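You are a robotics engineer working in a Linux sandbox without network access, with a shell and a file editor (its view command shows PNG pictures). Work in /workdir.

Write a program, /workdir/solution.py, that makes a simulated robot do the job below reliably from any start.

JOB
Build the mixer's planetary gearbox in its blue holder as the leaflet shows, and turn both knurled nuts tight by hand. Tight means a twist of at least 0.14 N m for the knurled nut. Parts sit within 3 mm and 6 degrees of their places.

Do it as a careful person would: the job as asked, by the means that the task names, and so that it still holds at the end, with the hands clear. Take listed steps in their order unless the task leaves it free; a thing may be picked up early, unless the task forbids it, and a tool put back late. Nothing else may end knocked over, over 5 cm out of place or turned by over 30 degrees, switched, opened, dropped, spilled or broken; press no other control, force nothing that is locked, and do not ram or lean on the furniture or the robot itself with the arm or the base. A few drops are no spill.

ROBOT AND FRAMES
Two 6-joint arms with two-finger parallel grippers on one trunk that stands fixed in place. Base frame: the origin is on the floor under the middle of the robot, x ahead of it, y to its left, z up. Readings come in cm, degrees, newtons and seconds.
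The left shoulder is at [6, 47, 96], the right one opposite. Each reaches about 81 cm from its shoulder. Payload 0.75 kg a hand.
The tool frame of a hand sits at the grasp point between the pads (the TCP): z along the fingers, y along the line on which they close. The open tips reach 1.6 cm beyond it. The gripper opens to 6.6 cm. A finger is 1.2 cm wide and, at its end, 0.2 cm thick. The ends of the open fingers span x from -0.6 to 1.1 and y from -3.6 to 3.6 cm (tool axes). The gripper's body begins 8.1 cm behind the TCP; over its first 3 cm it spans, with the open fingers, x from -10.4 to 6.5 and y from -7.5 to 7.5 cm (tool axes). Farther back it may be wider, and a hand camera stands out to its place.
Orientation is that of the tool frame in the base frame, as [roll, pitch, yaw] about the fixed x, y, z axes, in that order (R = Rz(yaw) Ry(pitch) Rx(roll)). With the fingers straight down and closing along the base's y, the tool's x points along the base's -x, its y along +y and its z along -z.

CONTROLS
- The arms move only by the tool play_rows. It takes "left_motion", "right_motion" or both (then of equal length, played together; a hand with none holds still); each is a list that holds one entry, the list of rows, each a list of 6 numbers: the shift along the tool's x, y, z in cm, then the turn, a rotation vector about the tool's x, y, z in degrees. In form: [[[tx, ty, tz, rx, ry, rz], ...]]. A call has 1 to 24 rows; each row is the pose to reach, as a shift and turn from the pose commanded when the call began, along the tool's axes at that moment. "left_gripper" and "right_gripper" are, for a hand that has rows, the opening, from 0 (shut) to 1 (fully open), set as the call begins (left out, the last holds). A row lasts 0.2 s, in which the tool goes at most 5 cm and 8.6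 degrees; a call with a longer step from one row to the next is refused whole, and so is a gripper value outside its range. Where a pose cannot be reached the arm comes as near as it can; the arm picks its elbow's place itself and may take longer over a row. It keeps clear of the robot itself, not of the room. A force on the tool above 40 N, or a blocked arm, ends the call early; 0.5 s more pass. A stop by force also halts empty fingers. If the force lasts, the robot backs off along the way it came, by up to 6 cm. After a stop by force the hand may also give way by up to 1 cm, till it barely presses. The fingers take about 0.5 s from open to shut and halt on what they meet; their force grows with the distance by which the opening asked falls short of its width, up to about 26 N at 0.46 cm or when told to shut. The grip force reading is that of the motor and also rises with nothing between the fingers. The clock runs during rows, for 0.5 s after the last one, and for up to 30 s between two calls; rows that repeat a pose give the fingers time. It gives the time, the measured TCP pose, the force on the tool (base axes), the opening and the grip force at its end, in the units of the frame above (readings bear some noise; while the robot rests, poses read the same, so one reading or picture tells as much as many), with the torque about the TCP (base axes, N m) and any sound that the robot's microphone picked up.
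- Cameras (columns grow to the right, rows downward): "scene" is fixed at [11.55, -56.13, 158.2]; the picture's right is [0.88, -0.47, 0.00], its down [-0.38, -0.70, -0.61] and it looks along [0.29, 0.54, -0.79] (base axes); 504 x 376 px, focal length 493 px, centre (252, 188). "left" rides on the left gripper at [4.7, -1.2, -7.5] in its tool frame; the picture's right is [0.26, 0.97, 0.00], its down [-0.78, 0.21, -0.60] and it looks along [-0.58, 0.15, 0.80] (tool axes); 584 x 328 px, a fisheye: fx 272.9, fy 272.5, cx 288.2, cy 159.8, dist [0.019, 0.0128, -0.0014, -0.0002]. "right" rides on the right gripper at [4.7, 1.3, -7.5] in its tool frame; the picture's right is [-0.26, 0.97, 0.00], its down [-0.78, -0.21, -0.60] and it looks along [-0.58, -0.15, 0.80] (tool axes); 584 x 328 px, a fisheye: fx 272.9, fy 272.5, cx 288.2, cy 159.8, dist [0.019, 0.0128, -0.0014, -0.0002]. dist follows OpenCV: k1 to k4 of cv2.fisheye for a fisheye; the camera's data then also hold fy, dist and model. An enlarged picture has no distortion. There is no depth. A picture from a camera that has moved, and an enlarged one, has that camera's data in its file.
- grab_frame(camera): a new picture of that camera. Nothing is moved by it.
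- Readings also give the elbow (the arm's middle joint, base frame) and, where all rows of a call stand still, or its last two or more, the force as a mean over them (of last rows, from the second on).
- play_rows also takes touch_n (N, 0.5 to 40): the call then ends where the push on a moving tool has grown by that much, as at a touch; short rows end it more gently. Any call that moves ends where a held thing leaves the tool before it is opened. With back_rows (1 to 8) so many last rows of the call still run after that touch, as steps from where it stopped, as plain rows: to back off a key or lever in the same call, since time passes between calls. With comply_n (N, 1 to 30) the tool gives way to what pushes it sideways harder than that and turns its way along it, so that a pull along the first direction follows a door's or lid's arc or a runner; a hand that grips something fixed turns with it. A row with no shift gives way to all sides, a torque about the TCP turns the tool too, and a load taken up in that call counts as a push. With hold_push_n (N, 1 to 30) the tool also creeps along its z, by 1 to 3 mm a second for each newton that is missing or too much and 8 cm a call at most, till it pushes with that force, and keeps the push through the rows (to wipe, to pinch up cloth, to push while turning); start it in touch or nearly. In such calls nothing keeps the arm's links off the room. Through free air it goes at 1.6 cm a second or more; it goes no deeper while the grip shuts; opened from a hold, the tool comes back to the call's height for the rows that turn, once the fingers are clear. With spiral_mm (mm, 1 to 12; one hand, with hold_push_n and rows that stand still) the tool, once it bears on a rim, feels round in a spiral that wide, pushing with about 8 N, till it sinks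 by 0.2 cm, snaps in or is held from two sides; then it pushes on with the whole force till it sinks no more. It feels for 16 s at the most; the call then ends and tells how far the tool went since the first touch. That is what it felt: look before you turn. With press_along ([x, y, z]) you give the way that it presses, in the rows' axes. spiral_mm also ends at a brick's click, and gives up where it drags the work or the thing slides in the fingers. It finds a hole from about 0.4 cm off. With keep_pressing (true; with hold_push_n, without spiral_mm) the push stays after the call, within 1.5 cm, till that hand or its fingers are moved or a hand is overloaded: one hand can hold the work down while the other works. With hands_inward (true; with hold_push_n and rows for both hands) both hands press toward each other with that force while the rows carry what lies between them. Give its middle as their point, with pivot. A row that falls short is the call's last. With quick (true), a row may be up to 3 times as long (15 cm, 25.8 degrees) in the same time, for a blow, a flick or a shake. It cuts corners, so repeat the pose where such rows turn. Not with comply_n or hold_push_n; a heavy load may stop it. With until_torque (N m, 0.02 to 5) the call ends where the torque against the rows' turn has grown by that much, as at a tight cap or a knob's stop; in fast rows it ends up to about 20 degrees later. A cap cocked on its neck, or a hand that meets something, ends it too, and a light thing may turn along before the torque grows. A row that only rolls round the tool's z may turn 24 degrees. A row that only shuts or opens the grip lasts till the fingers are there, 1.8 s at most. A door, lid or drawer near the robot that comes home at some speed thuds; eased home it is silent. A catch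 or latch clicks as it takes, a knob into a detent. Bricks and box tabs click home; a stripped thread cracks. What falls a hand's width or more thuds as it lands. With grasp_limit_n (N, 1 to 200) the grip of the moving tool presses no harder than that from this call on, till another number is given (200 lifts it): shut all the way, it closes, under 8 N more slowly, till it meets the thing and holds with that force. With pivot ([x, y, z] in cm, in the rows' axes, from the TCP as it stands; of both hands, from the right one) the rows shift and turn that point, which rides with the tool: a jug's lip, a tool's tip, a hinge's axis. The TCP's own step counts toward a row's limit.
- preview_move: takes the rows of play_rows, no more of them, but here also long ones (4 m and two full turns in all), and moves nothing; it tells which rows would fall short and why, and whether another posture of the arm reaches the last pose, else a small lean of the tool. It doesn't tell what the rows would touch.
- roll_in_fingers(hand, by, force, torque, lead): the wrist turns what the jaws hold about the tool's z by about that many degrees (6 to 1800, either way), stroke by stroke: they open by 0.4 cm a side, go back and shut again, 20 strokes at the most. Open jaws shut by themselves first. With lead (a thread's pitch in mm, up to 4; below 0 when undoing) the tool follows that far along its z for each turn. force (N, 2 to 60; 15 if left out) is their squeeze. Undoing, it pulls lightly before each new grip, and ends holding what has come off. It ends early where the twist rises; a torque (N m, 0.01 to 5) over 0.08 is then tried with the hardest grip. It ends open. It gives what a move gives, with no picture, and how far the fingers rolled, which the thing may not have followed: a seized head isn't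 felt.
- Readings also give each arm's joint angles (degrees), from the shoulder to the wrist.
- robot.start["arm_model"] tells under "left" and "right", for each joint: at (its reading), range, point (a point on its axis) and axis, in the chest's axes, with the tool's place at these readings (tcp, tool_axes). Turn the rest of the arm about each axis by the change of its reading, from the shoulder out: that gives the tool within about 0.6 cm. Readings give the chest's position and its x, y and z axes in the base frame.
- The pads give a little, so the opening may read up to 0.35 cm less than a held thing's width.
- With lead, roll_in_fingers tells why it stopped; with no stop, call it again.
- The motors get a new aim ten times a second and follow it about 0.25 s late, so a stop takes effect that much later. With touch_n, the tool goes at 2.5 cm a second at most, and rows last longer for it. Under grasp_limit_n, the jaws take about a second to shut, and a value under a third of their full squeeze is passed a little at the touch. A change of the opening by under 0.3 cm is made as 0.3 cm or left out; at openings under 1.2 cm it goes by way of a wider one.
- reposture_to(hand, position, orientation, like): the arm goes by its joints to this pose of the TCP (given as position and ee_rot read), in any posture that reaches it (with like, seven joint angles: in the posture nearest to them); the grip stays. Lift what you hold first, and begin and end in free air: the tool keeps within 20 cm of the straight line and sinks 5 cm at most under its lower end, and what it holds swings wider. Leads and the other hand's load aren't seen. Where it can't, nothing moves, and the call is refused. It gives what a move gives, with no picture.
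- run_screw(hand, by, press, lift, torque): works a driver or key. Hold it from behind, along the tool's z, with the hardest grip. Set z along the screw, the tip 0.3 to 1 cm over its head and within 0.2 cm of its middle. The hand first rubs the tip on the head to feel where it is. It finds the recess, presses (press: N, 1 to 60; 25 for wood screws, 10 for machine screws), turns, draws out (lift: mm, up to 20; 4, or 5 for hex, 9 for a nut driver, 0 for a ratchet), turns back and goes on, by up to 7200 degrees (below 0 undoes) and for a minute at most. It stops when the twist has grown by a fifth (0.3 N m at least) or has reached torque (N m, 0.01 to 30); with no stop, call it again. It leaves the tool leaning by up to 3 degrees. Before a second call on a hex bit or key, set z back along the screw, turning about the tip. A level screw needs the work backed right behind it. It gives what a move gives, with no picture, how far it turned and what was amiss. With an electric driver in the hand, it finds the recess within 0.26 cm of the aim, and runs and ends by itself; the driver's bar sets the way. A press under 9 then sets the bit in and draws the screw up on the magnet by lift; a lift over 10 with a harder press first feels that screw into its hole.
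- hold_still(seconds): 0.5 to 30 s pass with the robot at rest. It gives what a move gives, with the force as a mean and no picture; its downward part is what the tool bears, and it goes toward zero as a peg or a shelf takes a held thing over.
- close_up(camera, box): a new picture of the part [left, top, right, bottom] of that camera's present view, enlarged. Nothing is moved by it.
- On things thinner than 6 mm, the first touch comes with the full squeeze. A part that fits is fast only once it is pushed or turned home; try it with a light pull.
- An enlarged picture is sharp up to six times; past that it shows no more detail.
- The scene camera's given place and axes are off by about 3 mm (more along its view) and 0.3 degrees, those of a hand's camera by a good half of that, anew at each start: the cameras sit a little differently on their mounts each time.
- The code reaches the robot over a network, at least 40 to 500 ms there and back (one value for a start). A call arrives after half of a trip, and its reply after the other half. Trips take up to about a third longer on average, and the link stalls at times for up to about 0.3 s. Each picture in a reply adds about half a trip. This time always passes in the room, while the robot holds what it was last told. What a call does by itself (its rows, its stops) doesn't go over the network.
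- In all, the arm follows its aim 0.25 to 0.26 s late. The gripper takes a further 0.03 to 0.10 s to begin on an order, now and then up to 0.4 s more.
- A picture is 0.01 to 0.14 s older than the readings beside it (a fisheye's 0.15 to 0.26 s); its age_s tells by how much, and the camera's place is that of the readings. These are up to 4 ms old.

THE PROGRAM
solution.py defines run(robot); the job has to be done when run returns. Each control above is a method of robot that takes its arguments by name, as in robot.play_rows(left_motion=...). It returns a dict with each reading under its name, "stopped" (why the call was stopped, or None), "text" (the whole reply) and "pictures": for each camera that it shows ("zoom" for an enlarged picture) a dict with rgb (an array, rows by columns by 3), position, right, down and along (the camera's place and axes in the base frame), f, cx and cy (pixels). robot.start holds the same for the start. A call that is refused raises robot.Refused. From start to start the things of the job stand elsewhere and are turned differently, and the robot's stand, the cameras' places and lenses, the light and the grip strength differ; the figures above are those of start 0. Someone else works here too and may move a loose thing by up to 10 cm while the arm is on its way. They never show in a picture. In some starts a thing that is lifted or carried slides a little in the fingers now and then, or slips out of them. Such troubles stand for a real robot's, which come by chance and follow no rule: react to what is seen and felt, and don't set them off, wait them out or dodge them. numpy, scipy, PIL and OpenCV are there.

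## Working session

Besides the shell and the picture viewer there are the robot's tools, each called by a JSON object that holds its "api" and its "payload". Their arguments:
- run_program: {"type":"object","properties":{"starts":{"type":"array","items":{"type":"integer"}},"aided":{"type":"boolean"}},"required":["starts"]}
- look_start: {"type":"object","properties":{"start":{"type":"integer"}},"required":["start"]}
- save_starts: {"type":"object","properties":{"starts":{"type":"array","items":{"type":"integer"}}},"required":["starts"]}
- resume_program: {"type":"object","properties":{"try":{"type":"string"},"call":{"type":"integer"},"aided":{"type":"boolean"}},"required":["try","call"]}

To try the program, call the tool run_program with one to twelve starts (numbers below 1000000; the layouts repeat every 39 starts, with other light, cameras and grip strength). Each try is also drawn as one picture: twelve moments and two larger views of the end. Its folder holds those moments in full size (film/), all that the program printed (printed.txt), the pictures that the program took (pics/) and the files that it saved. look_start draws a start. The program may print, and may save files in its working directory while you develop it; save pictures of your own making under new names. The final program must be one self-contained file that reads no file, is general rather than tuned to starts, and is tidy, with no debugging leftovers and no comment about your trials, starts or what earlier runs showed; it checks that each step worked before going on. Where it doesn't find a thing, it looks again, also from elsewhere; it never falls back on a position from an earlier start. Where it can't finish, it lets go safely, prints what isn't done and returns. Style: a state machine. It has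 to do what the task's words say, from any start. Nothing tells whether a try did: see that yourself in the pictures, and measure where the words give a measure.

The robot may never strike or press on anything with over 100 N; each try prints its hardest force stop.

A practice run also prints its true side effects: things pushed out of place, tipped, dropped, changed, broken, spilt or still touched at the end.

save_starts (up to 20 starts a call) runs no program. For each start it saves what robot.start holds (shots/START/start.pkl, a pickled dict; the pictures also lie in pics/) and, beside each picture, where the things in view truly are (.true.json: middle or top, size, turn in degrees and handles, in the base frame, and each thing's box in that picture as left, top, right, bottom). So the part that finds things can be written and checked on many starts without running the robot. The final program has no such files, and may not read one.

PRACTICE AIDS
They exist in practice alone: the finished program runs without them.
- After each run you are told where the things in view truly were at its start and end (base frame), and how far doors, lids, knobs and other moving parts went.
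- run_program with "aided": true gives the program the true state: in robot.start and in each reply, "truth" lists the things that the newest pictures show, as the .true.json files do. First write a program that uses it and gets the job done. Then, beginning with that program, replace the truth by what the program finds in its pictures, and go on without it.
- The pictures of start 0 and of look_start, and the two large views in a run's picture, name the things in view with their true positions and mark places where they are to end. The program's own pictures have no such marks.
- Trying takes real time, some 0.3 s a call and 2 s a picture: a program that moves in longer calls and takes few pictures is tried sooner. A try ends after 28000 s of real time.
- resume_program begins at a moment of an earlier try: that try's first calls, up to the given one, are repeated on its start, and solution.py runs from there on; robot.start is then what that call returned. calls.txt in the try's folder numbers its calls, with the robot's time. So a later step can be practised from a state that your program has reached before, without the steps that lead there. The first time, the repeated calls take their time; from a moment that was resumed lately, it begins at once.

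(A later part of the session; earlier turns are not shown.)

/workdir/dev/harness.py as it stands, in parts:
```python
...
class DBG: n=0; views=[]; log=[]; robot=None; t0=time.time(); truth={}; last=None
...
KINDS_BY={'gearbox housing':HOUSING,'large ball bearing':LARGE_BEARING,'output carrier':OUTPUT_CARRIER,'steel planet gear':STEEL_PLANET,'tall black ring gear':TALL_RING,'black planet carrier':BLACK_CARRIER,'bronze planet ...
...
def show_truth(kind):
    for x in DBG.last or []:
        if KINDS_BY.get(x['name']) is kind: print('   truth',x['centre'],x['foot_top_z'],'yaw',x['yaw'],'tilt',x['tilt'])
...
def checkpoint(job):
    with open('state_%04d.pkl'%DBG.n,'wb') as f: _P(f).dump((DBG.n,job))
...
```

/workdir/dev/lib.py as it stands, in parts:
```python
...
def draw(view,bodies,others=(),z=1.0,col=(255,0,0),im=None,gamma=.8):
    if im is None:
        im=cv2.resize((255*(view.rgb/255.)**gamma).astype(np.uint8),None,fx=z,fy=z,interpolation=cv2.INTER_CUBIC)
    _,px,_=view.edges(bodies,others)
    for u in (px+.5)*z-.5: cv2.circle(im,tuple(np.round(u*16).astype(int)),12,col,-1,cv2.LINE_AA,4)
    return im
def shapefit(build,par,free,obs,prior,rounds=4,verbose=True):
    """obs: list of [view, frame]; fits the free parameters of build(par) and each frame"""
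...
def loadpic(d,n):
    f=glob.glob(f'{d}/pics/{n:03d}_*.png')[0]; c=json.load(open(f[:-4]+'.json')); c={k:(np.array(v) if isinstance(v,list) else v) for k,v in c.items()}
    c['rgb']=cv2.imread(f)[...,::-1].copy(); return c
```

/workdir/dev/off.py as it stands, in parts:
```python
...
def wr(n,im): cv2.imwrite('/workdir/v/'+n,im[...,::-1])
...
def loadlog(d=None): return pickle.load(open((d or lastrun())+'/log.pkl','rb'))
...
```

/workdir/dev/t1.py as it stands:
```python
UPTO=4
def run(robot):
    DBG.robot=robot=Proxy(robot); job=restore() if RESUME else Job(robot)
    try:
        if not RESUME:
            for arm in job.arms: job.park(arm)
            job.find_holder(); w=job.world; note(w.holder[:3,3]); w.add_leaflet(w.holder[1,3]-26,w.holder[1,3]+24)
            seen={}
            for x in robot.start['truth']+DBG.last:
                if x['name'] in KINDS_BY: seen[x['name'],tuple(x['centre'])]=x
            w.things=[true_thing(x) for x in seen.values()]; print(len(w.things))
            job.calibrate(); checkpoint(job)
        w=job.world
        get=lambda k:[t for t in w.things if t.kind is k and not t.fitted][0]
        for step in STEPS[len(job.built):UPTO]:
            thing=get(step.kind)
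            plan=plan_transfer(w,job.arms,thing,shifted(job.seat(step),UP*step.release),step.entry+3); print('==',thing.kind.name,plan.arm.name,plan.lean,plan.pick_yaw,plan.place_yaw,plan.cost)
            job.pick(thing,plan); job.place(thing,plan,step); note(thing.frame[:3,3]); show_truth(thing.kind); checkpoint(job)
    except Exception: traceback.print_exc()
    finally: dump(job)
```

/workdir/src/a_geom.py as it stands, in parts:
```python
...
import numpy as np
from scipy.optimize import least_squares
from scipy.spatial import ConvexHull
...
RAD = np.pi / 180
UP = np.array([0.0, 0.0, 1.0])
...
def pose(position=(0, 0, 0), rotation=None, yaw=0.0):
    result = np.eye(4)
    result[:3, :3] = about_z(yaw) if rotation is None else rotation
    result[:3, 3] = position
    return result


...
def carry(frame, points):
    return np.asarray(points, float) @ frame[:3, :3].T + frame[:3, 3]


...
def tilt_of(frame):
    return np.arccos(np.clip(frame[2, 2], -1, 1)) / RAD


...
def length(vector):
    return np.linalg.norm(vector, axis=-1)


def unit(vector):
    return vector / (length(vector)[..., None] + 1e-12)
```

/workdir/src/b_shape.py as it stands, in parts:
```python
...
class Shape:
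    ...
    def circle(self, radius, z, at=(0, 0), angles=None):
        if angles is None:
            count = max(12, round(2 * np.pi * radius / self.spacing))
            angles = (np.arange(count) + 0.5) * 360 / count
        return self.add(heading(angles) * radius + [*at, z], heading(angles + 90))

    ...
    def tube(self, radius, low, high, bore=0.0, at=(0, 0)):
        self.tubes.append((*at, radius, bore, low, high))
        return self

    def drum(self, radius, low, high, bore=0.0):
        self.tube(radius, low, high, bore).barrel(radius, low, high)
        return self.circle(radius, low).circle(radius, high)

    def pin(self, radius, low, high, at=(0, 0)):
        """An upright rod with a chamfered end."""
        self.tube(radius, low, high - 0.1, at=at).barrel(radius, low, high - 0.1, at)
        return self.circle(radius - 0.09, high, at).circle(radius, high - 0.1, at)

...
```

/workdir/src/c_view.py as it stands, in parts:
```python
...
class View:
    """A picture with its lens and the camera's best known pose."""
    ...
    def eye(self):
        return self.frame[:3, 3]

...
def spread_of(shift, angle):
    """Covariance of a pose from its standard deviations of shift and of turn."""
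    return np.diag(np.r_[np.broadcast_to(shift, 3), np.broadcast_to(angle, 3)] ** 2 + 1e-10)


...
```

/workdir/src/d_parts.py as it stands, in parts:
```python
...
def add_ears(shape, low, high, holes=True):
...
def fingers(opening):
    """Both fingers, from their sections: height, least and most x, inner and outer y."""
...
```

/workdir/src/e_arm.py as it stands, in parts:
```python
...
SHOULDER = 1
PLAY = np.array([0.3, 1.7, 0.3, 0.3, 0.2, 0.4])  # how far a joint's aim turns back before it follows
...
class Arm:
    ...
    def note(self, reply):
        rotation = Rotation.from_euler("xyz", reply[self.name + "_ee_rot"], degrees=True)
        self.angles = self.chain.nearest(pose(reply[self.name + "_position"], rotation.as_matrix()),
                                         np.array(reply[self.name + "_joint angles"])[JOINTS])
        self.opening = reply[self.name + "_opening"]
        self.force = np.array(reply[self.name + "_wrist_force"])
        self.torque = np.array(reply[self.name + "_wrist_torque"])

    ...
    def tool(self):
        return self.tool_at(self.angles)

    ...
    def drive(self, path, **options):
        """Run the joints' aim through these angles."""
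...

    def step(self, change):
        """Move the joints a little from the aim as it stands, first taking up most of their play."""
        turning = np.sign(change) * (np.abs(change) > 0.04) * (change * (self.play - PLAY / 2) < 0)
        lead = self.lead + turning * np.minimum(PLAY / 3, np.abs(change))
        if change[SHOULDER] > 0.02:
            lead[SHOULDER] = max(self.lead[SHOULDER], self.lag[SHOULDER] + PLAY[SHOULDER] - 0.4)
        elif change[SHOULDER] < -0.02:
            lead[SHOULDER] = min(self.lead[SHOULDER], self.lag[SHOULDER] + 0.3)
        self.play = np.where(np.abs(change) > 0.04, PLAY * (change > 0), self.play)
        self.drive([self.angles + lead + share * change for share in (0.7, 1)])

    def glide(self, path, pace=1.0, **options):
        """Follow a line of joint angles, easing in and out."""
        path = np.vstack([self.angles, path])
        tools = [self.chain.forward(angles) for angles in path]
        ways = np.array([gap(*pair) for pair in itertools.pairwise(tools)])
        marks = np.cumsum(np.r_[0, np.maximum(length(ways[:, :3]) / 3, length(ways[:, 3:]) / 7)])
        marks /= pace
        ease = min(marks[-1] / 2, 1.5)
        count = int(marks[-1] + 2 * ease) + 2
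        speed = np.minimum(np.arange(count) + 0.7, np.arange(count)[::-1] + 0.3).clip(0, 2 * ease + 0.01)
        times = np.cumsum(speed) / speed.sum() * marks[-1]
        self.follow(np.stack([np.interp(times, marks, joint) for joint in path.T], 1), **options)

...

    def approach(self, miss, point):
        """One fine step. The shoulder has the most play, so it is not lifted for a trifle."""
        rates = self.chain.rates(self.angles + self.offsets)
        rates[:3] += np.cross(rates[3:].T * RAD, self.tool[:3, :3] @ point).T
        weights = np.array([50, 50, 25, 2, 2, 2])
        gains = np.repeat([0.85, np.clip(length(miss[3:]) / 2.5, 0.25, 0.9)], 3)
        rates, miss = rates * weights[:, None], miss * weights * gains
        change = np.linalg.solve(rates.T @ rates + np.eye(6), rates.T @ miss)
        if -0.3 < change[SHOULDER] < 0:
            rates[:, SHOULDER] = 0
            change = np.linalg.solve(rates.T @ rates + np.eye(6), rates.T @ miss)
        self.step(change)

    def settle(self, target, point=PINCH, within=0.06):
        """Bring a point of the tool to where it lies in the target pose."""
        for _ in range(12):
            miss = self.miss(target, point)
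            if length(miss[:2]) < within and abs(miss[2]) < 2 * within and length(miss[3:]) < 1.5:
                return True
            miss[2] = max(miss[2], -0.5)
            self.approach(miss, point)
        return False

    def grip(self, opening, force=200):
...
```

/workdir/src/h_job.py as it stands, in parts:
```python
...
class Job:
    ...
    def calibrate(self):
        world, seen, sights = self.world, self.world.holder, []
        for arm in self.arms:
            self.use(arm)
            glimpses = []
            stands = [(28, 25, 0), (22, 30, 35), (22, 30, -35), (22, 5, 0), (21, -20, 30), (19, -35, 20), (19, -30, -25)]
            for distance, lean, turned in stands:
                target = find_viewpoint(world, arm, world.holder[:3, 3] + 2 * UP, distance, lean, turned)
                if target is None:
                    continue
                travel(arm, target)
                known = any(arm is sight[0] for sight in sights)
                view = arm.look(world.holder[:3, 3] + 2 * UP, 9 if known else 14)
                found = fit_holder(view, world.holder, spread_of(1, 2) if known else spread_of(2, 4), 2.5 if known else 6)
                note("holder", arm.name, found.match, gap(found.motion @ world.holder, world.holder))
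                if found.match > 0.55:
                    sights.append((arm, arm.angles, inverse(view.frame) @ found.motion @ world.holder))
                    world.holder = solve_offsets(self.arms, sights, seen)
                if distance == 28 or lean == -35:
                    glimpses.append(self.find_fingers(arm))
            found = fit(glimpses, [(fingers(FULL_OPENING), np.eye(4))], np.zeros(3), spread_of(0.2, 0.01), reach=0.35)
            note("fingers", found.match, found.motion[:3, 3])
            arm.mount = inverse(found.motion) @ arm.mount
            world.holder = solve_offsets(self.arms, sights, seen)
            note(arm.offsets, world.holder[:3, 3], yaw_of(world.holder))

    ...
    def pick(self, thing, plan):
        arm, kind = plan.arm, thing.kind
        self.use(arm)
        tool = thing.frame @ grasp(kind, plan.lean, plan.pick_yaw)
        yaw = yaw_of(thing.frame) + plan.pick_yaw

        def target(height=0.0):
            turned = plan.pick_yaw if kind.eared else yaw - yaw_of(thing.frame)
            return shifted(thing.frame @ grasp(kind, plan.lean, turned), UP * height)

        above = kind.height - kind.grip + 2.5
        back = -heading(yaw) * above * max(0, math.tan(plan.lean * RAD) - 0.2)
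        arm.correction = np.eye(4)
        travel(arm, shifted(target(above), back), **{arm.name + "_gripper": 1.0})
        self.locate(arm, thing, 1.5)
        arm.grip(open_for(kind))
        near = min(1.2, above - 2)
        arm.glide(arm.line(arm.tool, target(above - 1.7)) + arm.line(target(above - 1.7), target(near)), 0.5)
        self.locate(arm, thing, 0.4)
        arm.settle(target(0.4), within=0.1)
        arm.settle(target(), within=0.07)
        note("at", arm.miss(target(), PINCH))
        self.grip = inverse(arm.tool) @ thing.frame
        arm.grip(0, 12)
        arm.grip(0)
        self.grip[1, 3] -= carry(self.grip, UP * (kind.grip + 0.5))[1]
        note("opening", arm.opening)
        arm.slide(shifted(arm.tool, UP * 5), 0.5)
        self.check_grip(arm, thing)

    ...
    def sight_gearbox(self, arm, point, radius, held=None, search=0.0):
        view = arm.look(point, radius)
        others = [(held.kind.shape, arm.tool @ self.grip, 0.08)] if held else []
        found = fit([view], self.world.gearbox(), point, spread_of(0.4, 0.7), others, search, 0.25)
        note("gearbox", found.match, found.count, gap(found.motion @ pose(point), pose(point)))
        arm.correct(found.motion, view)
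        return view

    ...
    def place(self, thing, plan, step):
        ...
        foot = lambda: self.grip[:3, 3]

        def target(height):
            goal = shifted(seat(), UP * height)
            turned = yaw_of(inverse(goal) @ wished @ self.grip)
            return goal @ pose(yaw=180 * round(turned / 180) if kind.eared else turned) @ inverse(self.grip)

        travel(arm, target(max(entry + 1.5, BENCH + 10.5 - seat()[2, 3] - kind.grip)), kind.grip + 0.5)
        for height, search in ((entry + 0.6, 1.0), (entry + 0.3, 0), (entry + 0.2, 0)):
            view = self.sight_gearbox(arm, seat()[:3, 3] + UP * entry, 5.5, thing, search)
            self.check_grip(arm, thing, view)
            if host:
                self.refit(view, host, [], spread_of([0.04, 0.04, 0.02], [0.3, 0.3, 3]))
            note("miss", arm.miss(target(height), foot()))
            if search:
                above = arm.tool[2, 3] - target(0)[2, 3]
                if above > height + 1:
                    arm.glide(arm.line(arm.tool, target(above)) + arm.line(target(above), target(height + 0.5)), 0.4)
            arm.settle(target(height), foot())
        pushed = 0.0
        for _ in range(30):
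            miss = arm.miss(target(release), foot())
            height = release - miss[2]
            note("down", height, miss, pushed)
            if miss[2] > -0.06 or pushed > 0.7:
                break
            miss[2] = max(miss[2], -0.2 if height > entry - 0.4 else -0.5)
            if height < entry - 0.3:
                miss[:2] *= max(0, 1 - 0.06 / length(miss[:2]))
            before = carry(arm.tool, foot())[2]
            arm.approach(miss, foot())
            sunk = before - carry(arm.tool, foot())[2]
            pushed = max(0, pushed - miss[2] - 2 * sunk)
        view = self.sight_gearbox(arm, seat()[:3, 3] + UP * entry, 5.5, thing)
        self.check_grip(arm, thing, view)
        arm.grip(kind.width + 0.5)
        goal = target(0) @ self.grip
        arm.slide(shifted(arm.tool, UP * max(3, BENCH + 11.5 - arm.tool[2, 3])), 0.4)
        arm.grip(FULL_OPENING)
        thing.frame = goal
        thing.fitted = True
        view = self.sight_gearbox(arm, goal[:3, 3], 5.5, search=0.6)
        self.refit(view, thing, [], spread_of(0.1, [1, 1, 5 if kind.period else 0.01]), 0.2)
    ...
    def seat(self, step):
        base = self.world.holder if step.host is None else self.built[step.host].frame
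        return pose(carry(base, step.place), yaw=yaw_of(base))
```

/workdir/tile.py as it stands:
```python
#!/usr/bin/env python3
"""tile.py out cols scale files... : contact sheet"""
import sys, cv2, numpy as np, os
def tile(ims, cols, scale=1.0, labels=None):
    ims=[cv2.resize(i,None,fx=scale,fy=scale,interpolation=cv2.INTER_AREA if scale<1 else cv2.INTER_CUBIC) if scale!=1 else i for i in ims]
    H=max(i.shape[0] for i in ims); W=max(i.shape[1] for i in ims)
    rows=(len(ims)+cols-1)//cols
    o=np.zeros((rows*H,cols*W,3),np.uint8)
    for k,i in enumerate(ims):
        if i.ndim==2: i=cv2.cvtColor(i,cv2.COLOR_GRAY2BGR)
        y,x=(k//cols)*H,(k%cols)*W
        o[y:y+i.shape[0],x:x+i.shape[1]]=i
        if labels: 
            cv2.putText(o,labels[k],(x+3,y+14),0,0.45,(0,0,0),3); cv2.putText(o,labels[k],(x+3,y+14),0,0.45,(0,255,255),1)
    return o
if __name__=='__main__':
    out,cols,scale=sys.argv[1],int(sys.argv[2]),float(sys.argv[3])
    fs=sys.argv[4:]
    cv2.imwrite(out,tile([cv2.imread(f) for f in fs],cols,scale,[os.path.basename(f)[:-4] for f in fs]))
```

```bash
cd /workdir; python3 - <<'E'
s=open('src/a_geom.py').read()
s=s.replace("import least_squares","import least_squares, nnls")
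open('src/a_geom.py','w').write(s)
s=open('src/e_arm.py').read()
a=s.index('    def step(self'); b=s.index('    def glide(self')
s=s[:a]+s[b:]
a=s.index('    def approach(self'); b=s.index('    def settle(self')
s=s[:a]+'''    def approach(self, miss, point):
        """One fine step. A joint that turns back gets lost in its play, so few of them do."""
        rates = self.chain.rates(self.angles + self.offsets)
        rates[:3] += np.cross(rates[3:].T * RAD, self.tool[:3, :3] @ point).T
        weights = np.array([50, 50, 12, 2, 2, 1])
        gains = np.r_[0.65, 0.65, 0.85, [np.clip(length(miss[3:]) / 3, 0.4, 0.9)] * 3]
        rates = np.vstack([rates * weights[:, None], 1.5 * np.eye(6)])
        wanted = np.r_[miss * weights * gains, np.zeros(6)]
        ways, choices = np.where(self.play > PLAY / 2, 1, -1), []
        for signs in map(np.array, itertools.product((1, -1), repeat=6)):
            amounts, left = nnls(rates * signs, wanted)
            bother = (signs != ways) @ [2, 9 * (ways[SHOULDER] > 0), 3, 1, 2, 0.1]
            choices.append((left ** 2 + bother, amounts * signs))
        change = min(choices, key=lambda choice: choice[0])[1]
        lead = self.lead - 0.6 * PLAY * ways * (change * ways < -0.01)
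        if change[SHOULDER] > 0.01:
            lead[SHOULDER] = max(self.lead[SHOULDER], self.lag[SHOULDER] + PLAY[SHOULDER] - 0.4)
        elif change[SHOULDER] < -0.01:
            lead[SHOULDER] = min(self.lead[SHOULDER], self.lag[SHOULDER] + 0.3)
        self.play = np.where(np.abs(change) > 0.01, PLAY * (change > 0), self.play)
        self.drive([self.angles + lead + share * change for share in (0.7, 1)])

'''+s[b:]
s=s.replace("if length(miss[:2]) < within and abs(miss[2]) < 2 * within and length(miss[3:]) < 1.5:","if length(miss[:2]) < within and -0.12 < miss[2] < 0.3 and length(miss[3:]) < 1.5:").replace("within=0.06):","within=0.08):").replace("miss[2] = max(miss[2], -0.5)","miss[2] = max(miss[2], -0.4)")
open('src/e_arm.py','w').write(s)

s=open('src/h_job.py').read()
s=s.replace("((entry + 0.6, 1.0), (entry + 0.3, 0), (entry + 0.2, 0))","((entry + 0.7, 1.0), (entry + 0.35, 0))")
a=s.index('        pushed = 0.0'); b=s.index('        view = self.sight_gearbox(arm, seat()[:3, 3] + UP * entry, 5.5, thing)\n')
s=s[:a]+'''        pushed, trace = 0.0, []
        for _ in range(50):
            miss = arm.miss(target(release), foot())
            height, aside = release - miss[2], length(miss[:2])
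            trace.append("%.2f/%.2f" % (height - entry, aside))
            if miss[2] > -0.06 or pushed > 0.7:
                break
            if height > entry - 0.15:
                miss[2] = -np.clip(height - entry - 0.1, 0.15 if aside < 0.08 else 0.02, 0.2)
            else:
                miss[2] = max(miss[2] - 0.05, -0.4)
                miss[:2] *= max(0, 1 - 0.05 / aside)
            before = carry(arm.tool, foot())[2]
            arm.approach(miss, foot())
            sunk = before - carry(arm.tool, foot())[2]
            pushed = max(0, pushed - 0.85 * miss[2] - 2 * sunk)
        note("down", *trace, "pushed", pushed, "left", height - release)
'''+s[b:]
s=s.replace('''        arm.settle(target(0.4), within=0.1)
        arm.settle(target(), within=0.07)''','''        arm.settle(target(0.5), within=0.12)
        arm.settle(target(0.08), within=0.1)''')
s=s.replace('''        note("holder", arm.name''','''        0 and note("holder", arm.name''')
open('src/h_job.py','w').write(s)
E
sed -i 's/^UPTO=4/UPTO=16/' dev/t1.py; python3 - <<'E'
s=open('/workdir/dev/t1.py').read()
s=s.replace("show_truth(thing.kind); checkpoint(job)","checkpoint(job)\n            if not judge(job,thing,step): break")
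s=s.replace("def run(robot)","""def judge(job,thing,step):
    H=[x for x in DBG.last if x['name']=='gearbox housing']
    xs=[x for x in DBG.last if KINDS_BY.get(x['name']) is thing.kind]
    x=min(xs,key=lambda x:length(np.array(x['centre'])-thing.middle),default=None)
    if x is None: print('   no truth'); return True
    print('   truth',x['centre'],x['foot_top_z'],'tilt',x['tilt'],'seat z %.2f'%job.seat(step)[2,3])
    return x['tilt']<4 and abs(x['foot_top_z'][0]-job.seat(step)[2,3])<.35
def run(robot)""")
open('/workdir/dev/t1.py','w').write(s)
E
./mk harness t1
```

```text
(no output)
```

{"api": "run_program", "payload": {"starts": [1,2], "aided": true}}

```text
start 1: the program ran to its end; ended at 221 s after 143 calls; force stops 0; side effects: none; picture: runs/020_start1/film.png
truly, at the start (base frame, cm): gearbox housing middle [35.1, 2.9, 77.8], turned -102.0 degrees; large ball bearing middle [44.6, 24.8, 74.4], turned -134.0 degrees; output carrier middle [37.1, -40.6, 77.0], turned 153.0 degrees; black planet carrier middle [48.2, -28.5, 77.3], turned -90.0 degrees; motor pinion middle [51.2, -4.5, 75.9], turned 167.0 degrees; steel planet gear middle [29.9, -7.4, 74.6], turned -117.0 degrees; steel planet gear middle [36.7, -24.3, 74.6], turned 77.0 degrees; steel planet gear middle [39.8, -32.7, 74.6], turned -87.0 degrees; steel planet gear middle [26.6, -16.4, 74.6], turned -68.0 degrees; bronze planet gear middle [36.6, -7.6, 74.5], turned 61.0 degrees; bronze planet gear middle [34.7, -11.9, 74.5], turned -2.0 degrees; bronze planet gear middle [43.7, -13.8, 74.5], turned 20.0 degrees; tall black ring gear middle [32.6, 23.1, 75.0], turned -164.0 degrees; short bronze ring gear middle [40.2, 13.6, 74.7], turned -173.0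 degrees; gearbox end cover middle [53.7, 24.8, 74.8], turned 125.0 degrees; small ball bearing middle [58.0, -35.4, 74.4], turned 52.0 degrees
truly, at the end (base frame, cm): gearbox housing middle [45.1, -4.5, 80.2], turned -90.0 degrees; large ball bearing middle [45.5, -4.3, 79.4], turned 119.0 degrees; output carrier middle [37.1, -40.6, 77.0], turned 153.0 degrees; black planet carrier middle [48.2, -28.5, 77.3], turned -90.0 degrees; motor pinion middle [51.2, -4.5, 75.9], turned 167.0 degrees; steel planet gear middle [29.9, -7.4, 74.6], turned -117.0 degrees; steel planet gear middle [36.7, -24.3, 74.6], turned 77.0 degrees; steel planet gear middle [39.8, -32.7, 74.6], turned -87.0 degrees; steel planet gear middle [26.6, -16.4, 74.6], turned -68.0 degrees; bronze planet gear middle [36.6, -7.6, 74.5], turned 61.0 degrees; bronze planet gear middle [34.7, -11.9, 74.5], turned -2.0 degrees; bronze planet gear middle [43.7, -13.8, 74.5], turned 20.0 degrees; tall black ring gear middle [32.6, 23.1, 75.0], turned -164.0 degrees; short bronze ring gear middle [40.2, 13.6, 74.7], turned -173.0 degrees; gearbox end cover middle [53.7, 24.8, 74.8], turned 125.0 degrees; small ball bearing middle [58.0, -35.4, 74.4], turned 52.0 degrees
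0.19  0.7   0.67 -0.73]
60: opening 5.53
62: grip 0.67 [-0.13 -0.16  0.05 -0.97  0.45 -0.2 ] [0.   0.   0.01 0.1  0.06 0.07]
64: gearbox 0.82 67 [-0.06  0.06  0.03  0.23  0.07 -0.02]
64: grip 0.68 [-0.01  0.02  0.05  0.31  0.15 -0.11] [0.   0.   0.01 0.05 0.08 0.1 ]
64: miss [ 0.05 -0.13 -4.65 -0.17 -0.49  0.02]
68: gearbox 0.62 99 [-0.02 -0.03  0.06  0.09  0.02 -0.04]
68: grip 0.70 [ 0.    0.   -0.01  0.1  -0.02  0.16] [0.   0.   0.01 0.07 0.06 0.06]
68: miss [ 0.09 -0.2  -0.38 -0.01 -0.09 -0.6 ]
87: down 0.31/0.06 0.16/0.12 0.11/0.06 0.10/0.06 0.09/0.05 -0.03/0.03 -0.08/0.06 -0.45/0.17 -0.68/0.15 -0.92/0.10 -0.97/0.15 -0.97/0.15 -0.98/0.15 -1.08/0.14 -1.11/0.13 pushed 0.75 left 0.09
88: gearbox 0.50 119 [ 0.06  0.02 -0.   -0.04 -0.02  0.05]
88: grip 0.67 [ 0.01 -0.12  0.11 -0.01 -0.49  0.05] [0.   0.   0.01 0.14 0.09 0.07]
92: gearbox 0.63 682 [-0.02 -0.04  0.18  0.22  0.1   1.64]
92: refit housing 0.85 469 [-0.01 -0.05 -0.1  -0.35  0.03  0.15]
92: [45.21 -4.04 76.31]
   truth [45.1, -4.5, 80.2] [76.4, 83.9] tilt 0 seat z 76.40
== large bearing left -20 0 110 0.4549638971600599
96: locate large bearing 0.67 [-0.47  0.62 -0.17 -0.03 -0.03  0.  ]
99: locate large bearing 0.64 [ 0.03 -0.01  0.08  0.41 -0.4  -0.  ]
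111: at [ 0.01  0.08 -0.03 -0.48  0.51  1.13]
113: opening 3.08
115: grip 0.68 [-0.05  0.03  0.13  0.4   0.47  0.  ] [0.   0.   0.01 0.34 0.6  0.01]
118: gearbox 0.65 475 [ 0.   -0.02  0.34  0.48 -0.24  1.54]
118: grip 0.82 [-0.01  0.01 -0.08 -0.03  1.19  0.01] [0.   0.   0.01 0.83 0.82 0.01]
118: refit housing 0.75 412 [ 0.    0.    0.01 -0.06 -0.04  0.08]
118: miss [ 0.06 -0.35 -4.16 -0.37 -1.85  1.38]
122: gearbox 0.62 530 [ 0.05  0.   -0.02 -0.44  0.04  0.18]
122: grip 0.80 [-0.02 -0.03  0.03 -0.71  0.88  0.  ] [0.   0.   0.02 1.02 1.03 0.01]
122: refit housing 0.73 428 [ 0.    0.    0.01  0.08 -0.06 -0.03]
122: miss [-0.01 -0.01 -0.31 -0.44 -0.65  0.11]
138: down 0.40/0.05 0.08/0.10 0.06/0.07 0.00/0.04 -0.07/0.10 -0.07/0.10 -0.08/0.10 -0.07/0.10 -0.09/0.12 -0.08/0.07 -0.08/0.07 -0.09/0.08 -0.09/0.07 -0.09/0.07 -0.10/0.06 -0.10/0.08 pushed 0.78 left 0.10
139: gearbox 0.60 514 [-0.02  0.02 -0.07  0.3   0.11  0.09]
139: grip 0.80 [-0.   -0.01  0.01 -0.61  0.01  0.  ] [0.   0.   0.02 1.1  1.09 0.01]
143: gearbox 0.49 1085 [-0.05 -0.02  0.09 -0.04 -0.18 -1.71]
143: refit large bearing 0.31 375 [ 0.02  0.01  0.16 -0.06  0.5   0.  ]
143: [45.24 -4.02 77.91]
   truth [45.5, -4.3, 79.4] [78.6, 80.2] tilt 12 seat z 77.75
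real 158 s, cpu 8 s, calls 143

start 2: the program ran to its end; ended at 644 s after 412 calls; force stops 0; side effects: none; picture: runs/020_start2/film.png
truly, at the start (base frame, cm): gearbox housing middle [33.2, 3.2, 77.8], turned -26.0 degrees; large ball bearing middle [29.2, 11.4, 74.4], turned -5.0 degrees; output carrier middle [40.3, -39.1, 77.0], turned -105.0 degrees; black planet carrier middle [50.6, -20.8, 77.3], turned -91.0 degrees; motor pinion middle [32.6, -14.4, 75.9], turned 102.0 degrees; steel planet gear middle [29.4, -12.3, 74.6], turned 110.0 degrees; steel planet gear middle [32.7, -17.9, 74.6], turned 177.0 degrees; steel planet gear middle [33.7, -29.1, 74.6], turned -140.0 degrees; steel planet gear middle [45.1, -30.5, 74.6], turned -1.0 degrees; bronze planet gear middle [38.4, -4.5, 74.5], turned -172.0 degrees; bronze planet gear middle [31.8, -6.4, 74.5], turned 99.0 degrees; bronze planet gear middle [44.9, -18.7, 74.5], turned 14.0 degrees; tall black ring gear middle [35.6, 29.0, 75.0], turned -100.0 degrees; short bronze ring gear middle [38.1, 16.5, 74.7], turned -124.0 degrees; gearbox end cover middle [59.2, 29.8, 74.8], turned -164.0 degrees; small ball bearing middle [61.1, -27.5, 74.4], turned 13.0 degrees
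truly, at the end (base frame, cm): gearbox housing middle [45.1, 0.4, 80.2], turned 89.0 degrees; large ball bearing middle [45.1, 0.4, 78.5], turned 112.0 degrees; output carrier middle [45.1, 0.4, 77.8], turned -110.0 degrees; black planet carrier middle [50.6, -20.8, 77.3], turned -87.0 degrees; motor pinion middle [32.6, -14.4, 75.9], turned 102.0 degrees; steel planet gear middle [44.6, -1.0, 80.3], turned -89.0 degrees; steel planet gear middle [46.5, -0.2, 80.3], turned 132.0 degrees; steel planet gear middle [45.6, 1.8, 80.3], turned -164.0 degrees; steel planet gear middle [43.7, 0.9, 80.3], turned -151.0 degrees; bronze planet gear middle [38.4, -4.5, 74.5], turned -172.0 degrees; bronze planet gear middle [31.8, -6.4, 74.5], turned 99.0 degrees; bronze planet gear middle [44.9, -18.7, 74.5], turned 14.0 degrees; tall black ring gear middle [45.1, 0.4, 80.0], turned 89.0 degrees; short bronze ring gear middle [38.1, 16.5, 74.7], turned -124.0 degrees; gearbox end cover middle [59.2, 29.8, 74.8], turned -164.0 degrees; small ball bearing middle [61.1, -27.5, 74.4], turned 13.0 degrees
64: miss [-0.02 -0.03 -0.46 -0.03 -0.38 -0.14]
366: gearbox 0.60 834 [ 0.    0.01  0.03  0.06 -0.13  0.01]
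366: grip 0.72 [ 0.   -0.   -0.   -0.06  0.02  0.01] [0.   0.   0.01 0.3  0.27 0.08]
366: refit housing 0.76 173 [ 0.    0.    0.   -0.    0.05 -0.04]
366: miss [ 0.03 -0.05 -0.28 -0.19 -0.8  -0.2 ]
390: down 0.10/0.08 0.10/0.06 -0.20/0.06 -0.34/0.01 -0.51/0.10 -1.06/0.06 -1.24/0.04 -1.70/0.04 -1.84/0.04 -2.15/0.15 -2.43/0.08 -2.65/0.11 -3.27/0.01 -3.42/0.03 -3.65/0.04 -4.18/0.09 -4.45/0.02 -4.85/0.05 -4.94/0.02 -4.99/0.06 -5.05/0.11 pushed 0.17 left 0.05
391: gearbox 0.55 807 [ 0.06 -0.02 -0.14 -0.04  0.65 -0.86]
391: grip 0.74 [-0.   -0.   -0.01 -0.39 -0.23  0.1 ] [0.   0.   0.01 0.43 0.37 0.1 ]
395: gearbox 0.53 1095 [-0.03 -0.    0.12 -0.59 -0.2  -0.08]
395: refit tall black ring gear 0.77 240 [ 0.02 -0.04  0.1   0.21 -0.06  0.  ]
395: [45.17  1.   78.94]
   truth [45.1, 0.4, 80.0] [79.0, 81.0] tilt 0 seat z 78.84
== black planet carrier right -15 220 80 2.0869927718254844
399: locate black planet carrier 0.92 [ 0.34  0.59 -0.09  0.   -0.14  1.09]
402: locate black planet carrier 0.91 [-0.02  0.02  0.01 -0.1  -0.12 -0.08]
409: at [ 0.03  0.02  0.07  0.48 -0.24 -0.06]
411: opening 4.18
412: !! play_rows ['stopped in row 8 (right hand): the held thing left the tool; the commanded pose is now the measured one']
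Traceback (most recent call last):
  File "solution.py", line 1381, in run
    job.pick(thing,plan); job.place(thing,plan,step); note(thing.frame[:3,3]); checkpoint(job)
    ~~~~~~~~^^^^^^^^^^^^
  File "solution.py", line 1191, in pick
    arm.slide(shifted(arm.tool, UP * 5), 0.5)
    ~~~~~~~~~^^^^^^^^^^^^^^^^^^^^^^^^^^^^^^^^
  File "solution.py", line 769, in slide
    self.glide(self.line(self.tool, target), pace, **options)
    ~~~~~~~~~~^^^^^^^^^^^^^^^^^^^^^^^^^^^^^^^^^^^^^^^^^^^^^^^
  File "solution.py", line 757, in glide
    self.follow(np.stack([np.interp(times, marks, joint) for joint in path.T], 1), **options)
    ~~~~~~~~~~~^^^^^^^^^^^^^^^^^^^^^^^^^^^^^^^^^^^^^^^^^^^^^^^^^^^^^^^^^^^^^^^^^^^^^^^^^^^^^^
  File "solution.py", line 743, in follow
    self.drive(aims, **options)
    ~~~~~~~~~~^^^^^^^^^^^^^^^^^
  File "solution.py", line 1334, in _d
    try: return _drive(s,path,**k)
                ~~~~~~^^^^^^^^^^^^
  File "solution.py", line 731, in drive
    raise Trouble(stopped)
<run_path>.Trouble: stopped in row 8 (right hand): the held thing left the tool; the commanded pose is now the measured one
real 561 s, cpu 19 s, calls 412
```

```bash
cd /workdir; grep -E "==|down|truth|opening| at |refit" runs/020_start2/printed.txt | grep -v "refit housing 0.[67]" | cut -c1-250; python3 tile.py v/a.png 2 0.75 runs/020_start1/dbg_0122.jpg runs/020_start1/dbg_0139.jpg runs/020_start1/dbg_0143.jpg runs/020_start2/dbg_0402.jpg
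```

```text
== housing left -10 290 110 0.25765625000000003
56: at [ 0.02  0.03  0.12 -0.23 -0.02 -0.07]
58: opening 5.49
89: down 0.36/0.04 0.31/0.01 0.14/0.04 -0.05/0.09 -0.12/0.09 -0.13/0.03 -0.26/0.04 -0.54/0.09 -0.63/0.13 -0.92/0.08 -0.92/0.08 -0.93/0.10 -0.94/0.09 pushed 0.80 left 0.26
   truth [45.1, 0.5, 80.2] [76.4, 83.9] tilt 0 seat z 76.40
== large bearing left -10 0 290 0.260294497582945
107: at [ 0.04 -0.05  0.06  0.29 -0.06 -0.21]
109: opening 3.07
132: down 0.35/0.04 0.02/0.08 0.01/0.04 -0.00/0.08 0.01/0.11 -0.00/0.11 -0.00/0.12 0.01/0.15 0.01/0.15 -0.00/0.04 -0.00/0.04 -0.01/0.05 -0.01/0.06 pushed 0.79 left 0.19
137: refit large bearing 0.91 303 [-0.02 -0.01 -0.04 -0.04 -0.19  0.  ]
   truth [45.1, 0.4, 78.6] [78.1, 79.0] tilt 0 seat z 77.93
== output carrier right -15 0 70 0.3340474850193034
149: at [ 0.01  0.01 -0.14  0.42  0.23 -0.4 ]
151: opening 4.19
197: down 0.48/0.16 0.08/0.10 -0.05/0.06 -0.15/0.15 -0.17/0.15 -0.40/0.12 -0.81/0.13 -1.20/0.08 -1.55/0.04 -2.01/0.05 -2.37/0.03 -2.62/0.03 -3.12/0.11 -3.43/0.08 -3.47/0.05 -3.49/0.03 -3.49/0.10 pushed 0.89 left 0.37
202: refit output carrier 0.78 348 [ 0.07  0.04  0.26  0.11 -0.09  1.85]
   truth [45.2, 0.5, 77.8] [74.8, 80.8] tilt 0 seat z 74.52
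== steel planet right -15 0 20 0.3107412247903557
212: at [-0.01  0.06 -0.18 -0.1  -0.08  0.65]
214: opening 1.62
219: refit output carrier 0.90 198 [-0.   -0.    0.    0.01 -0.06 -0.15]
222: refit output carrier 0.90 199 [-0.    0.   -0.01  0.03 -0.04  0.03]
230: down 0.37/0.07 0.29/0.05 0.17/0.04 0.00/0.12 -0.27/0.09 -0.28/0.08 -0.31/0.03 -0.70/0.06 pushed 0 left -0.25
235: refit steel planet 0.91 94 [-0.03 -0.02 -0.07  0.19 -0.06 -0.15]
   truth [44.7, -1.0, 80.3] [79.7, 80.9] tilt 0 seat z 79.62
== steel planet right -20 110 350 0.4163084022819274
244: at [ 0.06  0.02 -0.14  0.57 -0.16 -0.03]
246: opening 1.60
250: refit output carrier 0.90 132 [-0.04 -0.03  0.01  0.07  0.05  0.85]
253: refit output carrier 0.84 148 [-0.01 -0.01  0.01  0.01  0.05  0.01]
264: down 0.30/0.03 0.29/0.04 0.18/0.05 0.05/0.11 0.03/0.10 -0.02/0.03 -0.03/0.03 -0.32/0.05 -0.53/0.04 pushed 0 left -0.08
269: refit steel planet 0.79 100 [-0.   -0.11 -0.02 -0.04 -0.51  0.23]
   truth [46.6, -0.1, 80.3] [79.7, 80.9] tilt 0 seat z 79.64
== steel planet right -20 60 0 0.4165312564380698
282: at [-0.02 -0.02  0.03  0.8  -0.11 -0.17]
284: opening 1.60
288: refit output carrier 0.77 112 [ 0.01 -0.    0.   -0.07  0.07 -3.28]
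292: refit output carrier 0.57 50 [ 0.01  0.    0.   -0.03  0.01 -0.7 ]
303: down 0.31/0.05 0.15/0.04 0.07/0.09 0.04/0.09 0.01/0.02 -0.03/0.05 -0.06/0.09 -0.13/0.07 -0.39/0.06 -0.41/0.05 pushed 0.05 left 0.04
308: refit steel planet 0.89 100 [ 0.   -0.01 -0.09  0.6  -0.37 -0.62]
   truth [45.7, 1.8, 80.3] [79.7, 80.9] tilt 0 seat z 79.64
== steel planet right -15 0 320 0.2953515625
318: at [-0.06 -0.02 -0.16  0.13  0.28 -0.52]
320: opening 1.62
325: refit output carrier 0.86 95 [-0.02 -0.02 -0.01 -0.16 -0.07 -1.13]
329: refit output carrier 0.88 100 [ 0.   -0.02 -0.01 -0.13 -0.01 -0.13]
339: down 0.39/0.06 -0.00/0.10 -0.00/0.08 -0.03/0.18 -0.13/0.09 -0.14/0.10 -0.15/0.11 -0.28/0.08 -0.29/0.07 -0.42/0.07 pushed 0.09 left 0.03
344: refit steel planet 0.68 105 [-0.03 -0.1   0.06 -0.03 -0.2   0.79]
   truth [43.7, 0.9, 80.3] [79.7, 80.9] tilt 0 seat z 79.62
== tall black ring gear left -15 290 290 0.2953515625
357: at [ 0.01 -0.03 -0.05  0.22 -0.01 -0.16]
359: opening 5.54
390: down 0.10/0.08 0.10/0.06 -0.20/0.06 -0.34/0.01 -0.51/0.10 -1.06/0.06 -1.24/0.04 -1.70/0.04 -1.84/0.04 -2.15/0.15 -2.43/0.08 -2.65/0.11 -3.27/0.01 -3.42/0.03 -3.65/0.04 -4.18/0.09 -4.45/0.02 -4.85/0.05 -4.94/0.02 -4.99/0.06 -5.05/0.11 pushed 0.17
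395: refit tall black ring gear 0.77 240 [ 0.02 -0.04  0.1   0.21 -0.06  0.  ]
   truth [45.1, 0.4, 80.0] [79.0, 81.0] tilt 0 seat z 78.84
== black planet carrier right -15 220 80 2.0869927718254844
409: at [ 0.03  0.02  0.07  0.48 -0.24 -0.06]
411: opening 4.18
```

View /workdir/v/a.png

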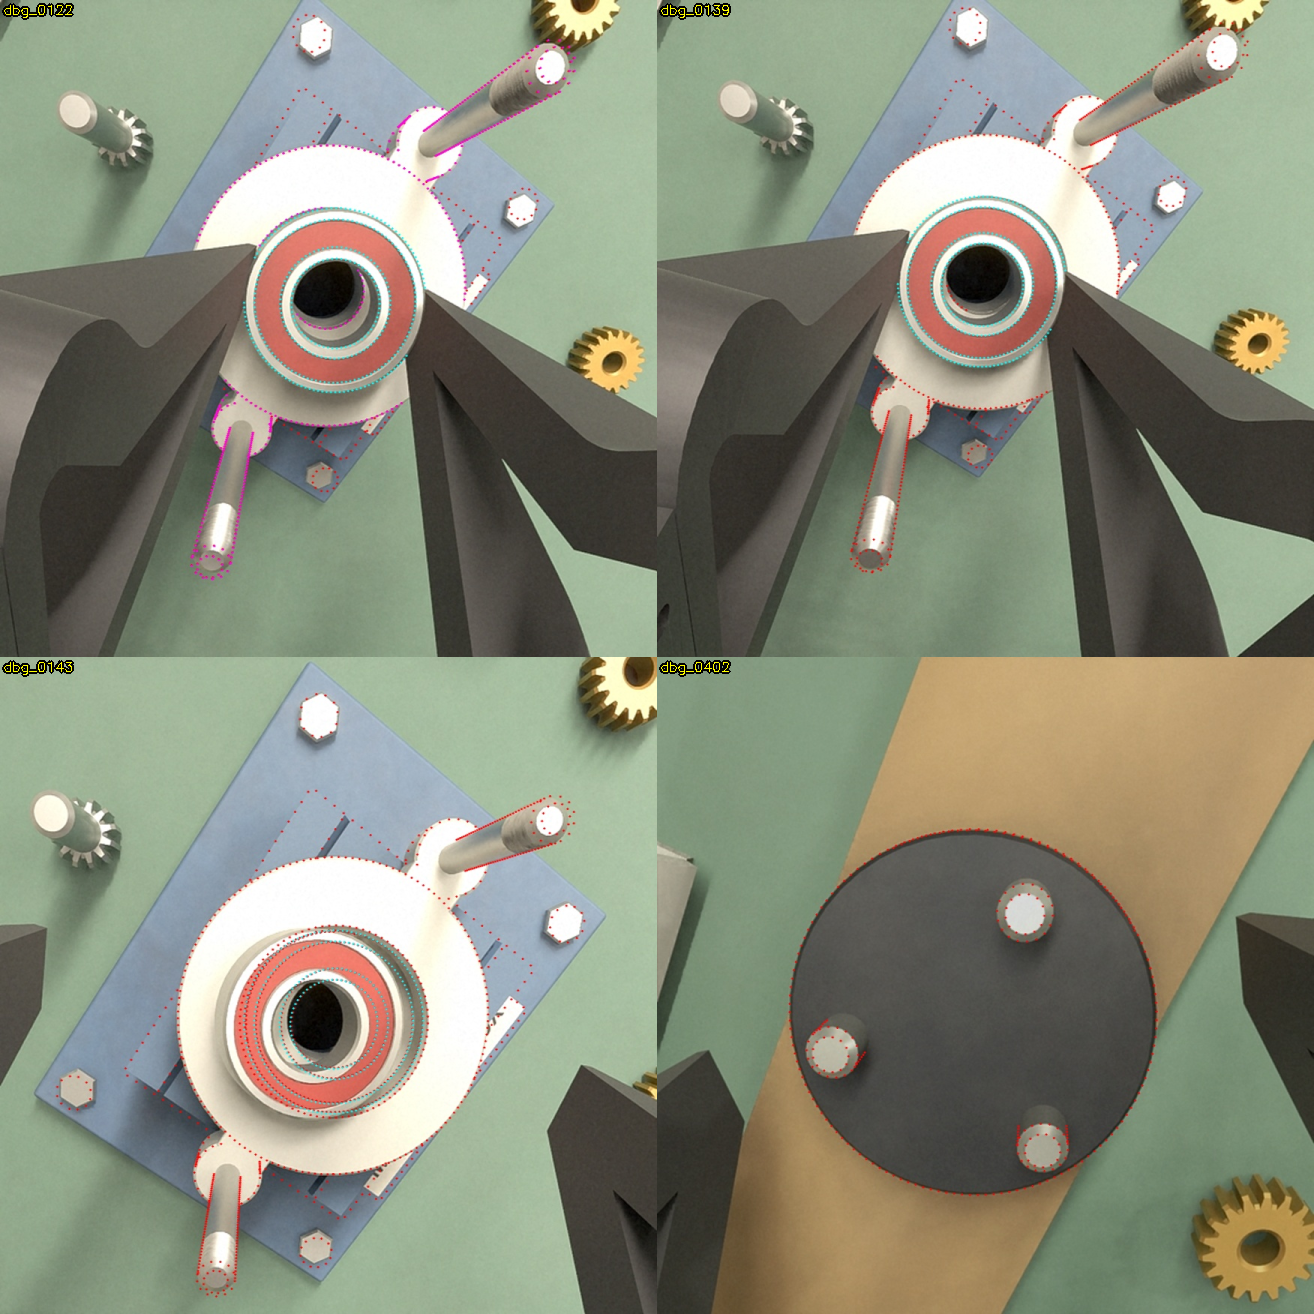

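```bash
cd /workdir; cat >> dev/lib.py <<'E'
def logged_views(d,name,least=.5):
    """last fit of each picture whose only body is this kind: [view, frame]"""
    out={}
    for l in loadlog(d):
        if 'fit' in l and [b[0] for b in l['bodies']]==[name] and l['match']>least: out[l['fit']]=l
    obs=[]
    for n,l in out.items():
        v=View(loadpic(d,n),l['frame']); v.n=n
        g=lambda s:fingers(s) if isinstance(s,float) else (globals()[s].shape if isinstance(globals()[s],Kind) else globals()[s])
        v.blockers=[(g(s),f,gr) for s,f,gr in l['others'] if s is not None]
        obs.append([v,l['motion']@l['bodies'][0][1]])
    return obs
E
cat > /tmp/a.py <<'E'
exec(open('/workdir/dev/lib.py').read())
np.set_printoptions(precision=2,suppress=True,linewidth=200)
obs=[]
for d in ('020_start1','020_start2','016_start1'): obs+=logged_views('/workdir/runs/'+d,'HOUSING',.6)
print(len(obs),[round(tilt_of(pose(rotation=np.c_[np.eye(3)[:,:2],unit(o[0].eye-o[1][:3,3])]))) for o in obs])
def build(p):
    shape=Shape().drum(2.8,p['low'],2.6,1.62)
    S=np.array([[0,-p['s']],[0,p['s']]]); globals()['STUDS']=S
    add_ears(shape,p['low'],2.6,holes=False)
    shape.tube(1.7,0,1.7,.82).circle(p['rim'],2.6).circle(1.62,p['floor']).circle(.82,p['floor'])
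    for at in S: shape.pin(p['r'],2.6,p['top'],at)
    return shape
for o in obs: o[1]=o[1]@pose([0,0,-.28])
for top in (7.7,7.45):
  p=shapefit(build,dict(low=1.48,s=3.43,rim=1.7,floor=1.7,r=.25,top=top),['low','s','rim','floor','r','top'],obs,spread_of(.3,1),rounds=6)
ims=[draw(o[0],[(build(p),o[1])]) for o in (obs[0],obs[2],obs[10],obs[13])]
wr('a.png',np.vstack([np.hstack([cv2.resize(i,(600,600)) for i in ims[:2]]),np.hstack([cv2.resize(i,(600,600)) for i in ims[2:]])]))
E
python3 /tmp/a.py
```

```text
Traceback (most recent call last):
  File "/tmp/a.py", line 4, in <module>
    for d in ('020_start1','020_start2','016_start1'): obs+=logged_views('/workdir/runs/'+d,'HOUSING',.6)
                                                            ~~~~~~~~~~~~^^^^^^^^^^^^^^^^^^^^^^^^^^^^^^^^^
  File "<string>", line 48, in logged_views
  File "<string>", line 39, in loadpic
IndexError: list index out of range
```

View /workdir/v/a.png

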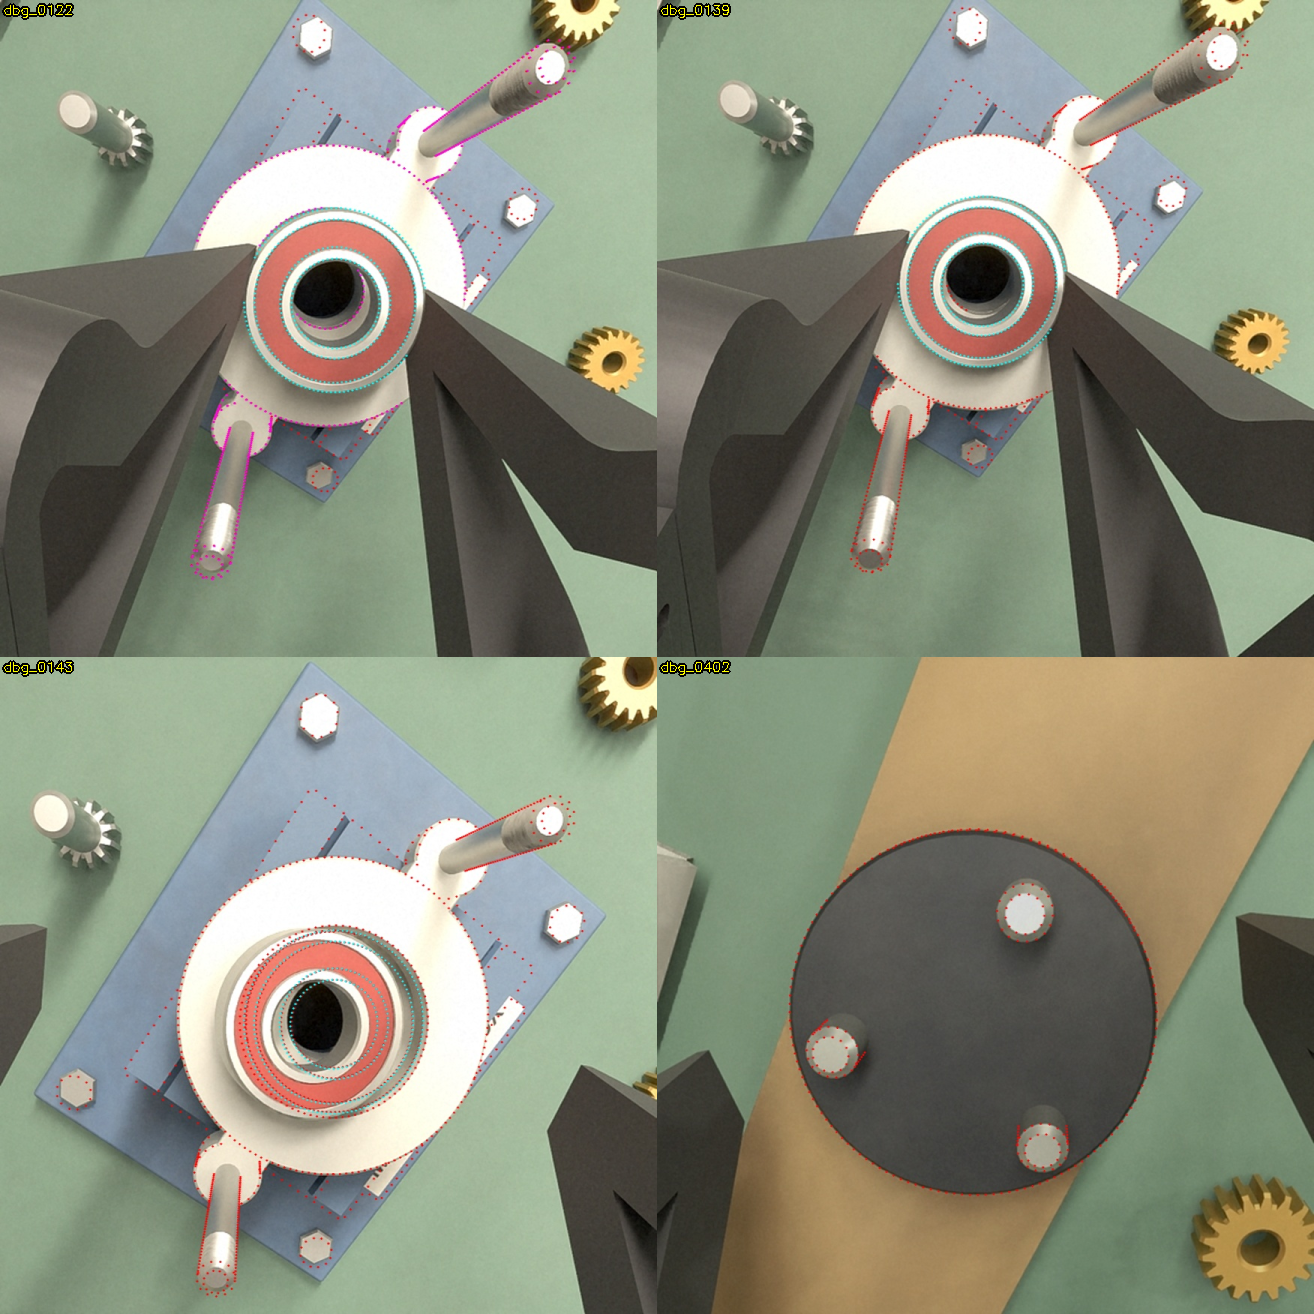

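```bash
cd /workdir; ls runs/020_start1/pics | head -12; ls runs/020_start1/pics | wc -l; ls runs/020_start2/pics | tail -4; ls runs/020_start2/pics | wc -l; grep -c -E "close_up|grab" runs/020_start2/calls.txt
```

```text
000_left.json
000_left.png
000_right.json
000_right.png
000_scene.json
000_scene.png
004_scene.json
004_scene.png
005_zoom.json
005_zoom.png
008_zoom.json
008_zoom.png
74
445_zoom.json
445_zoom.png
448_zoom.json
448_zoom.png
162
78
```

```bash
cd /workdir; python3 - <<'E'
s=open('dev/lib.py').read()
s=s.replace("""    f=glob.glob(f'{d}/pics/{n:03d}_*.png')[0];""","""    calls=[int(l.split()[0]) for l in open(d+'/calls.txt') if 'close_up' in l or 'grab_frame' in l]
    fs=sorted([f for f in glob.glob(f'{d}/pics/*.png') if not os.path.basename(f).startswith('000')],key=lambda f:int(os.path.basename(f).split('_')[0]))
    f=fs[calls.index(n)-len(calls)];""")
open('dev/lib.py','w').write(s)
E
python3 /tmp/a.py
```

```text
36 [8, 14, 18, 16, 16, 19, 13, 5, 6, 10, 14, 16, 15, 16, 18, 12, 10, 14, 8, 9, 7, 8, 8, 14, 17, 16, 17, 16, 17, 13, 6, 7, 6, 12, 11, 12]
low=1.368 s=3.423 rim=1.705 floor=1.744 r=0.243 top=7.593 match 0.75
low=1.384 s=3.424 rim=1.706 floor=1.748 r=0.244 top=7.572 match 0.76
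```

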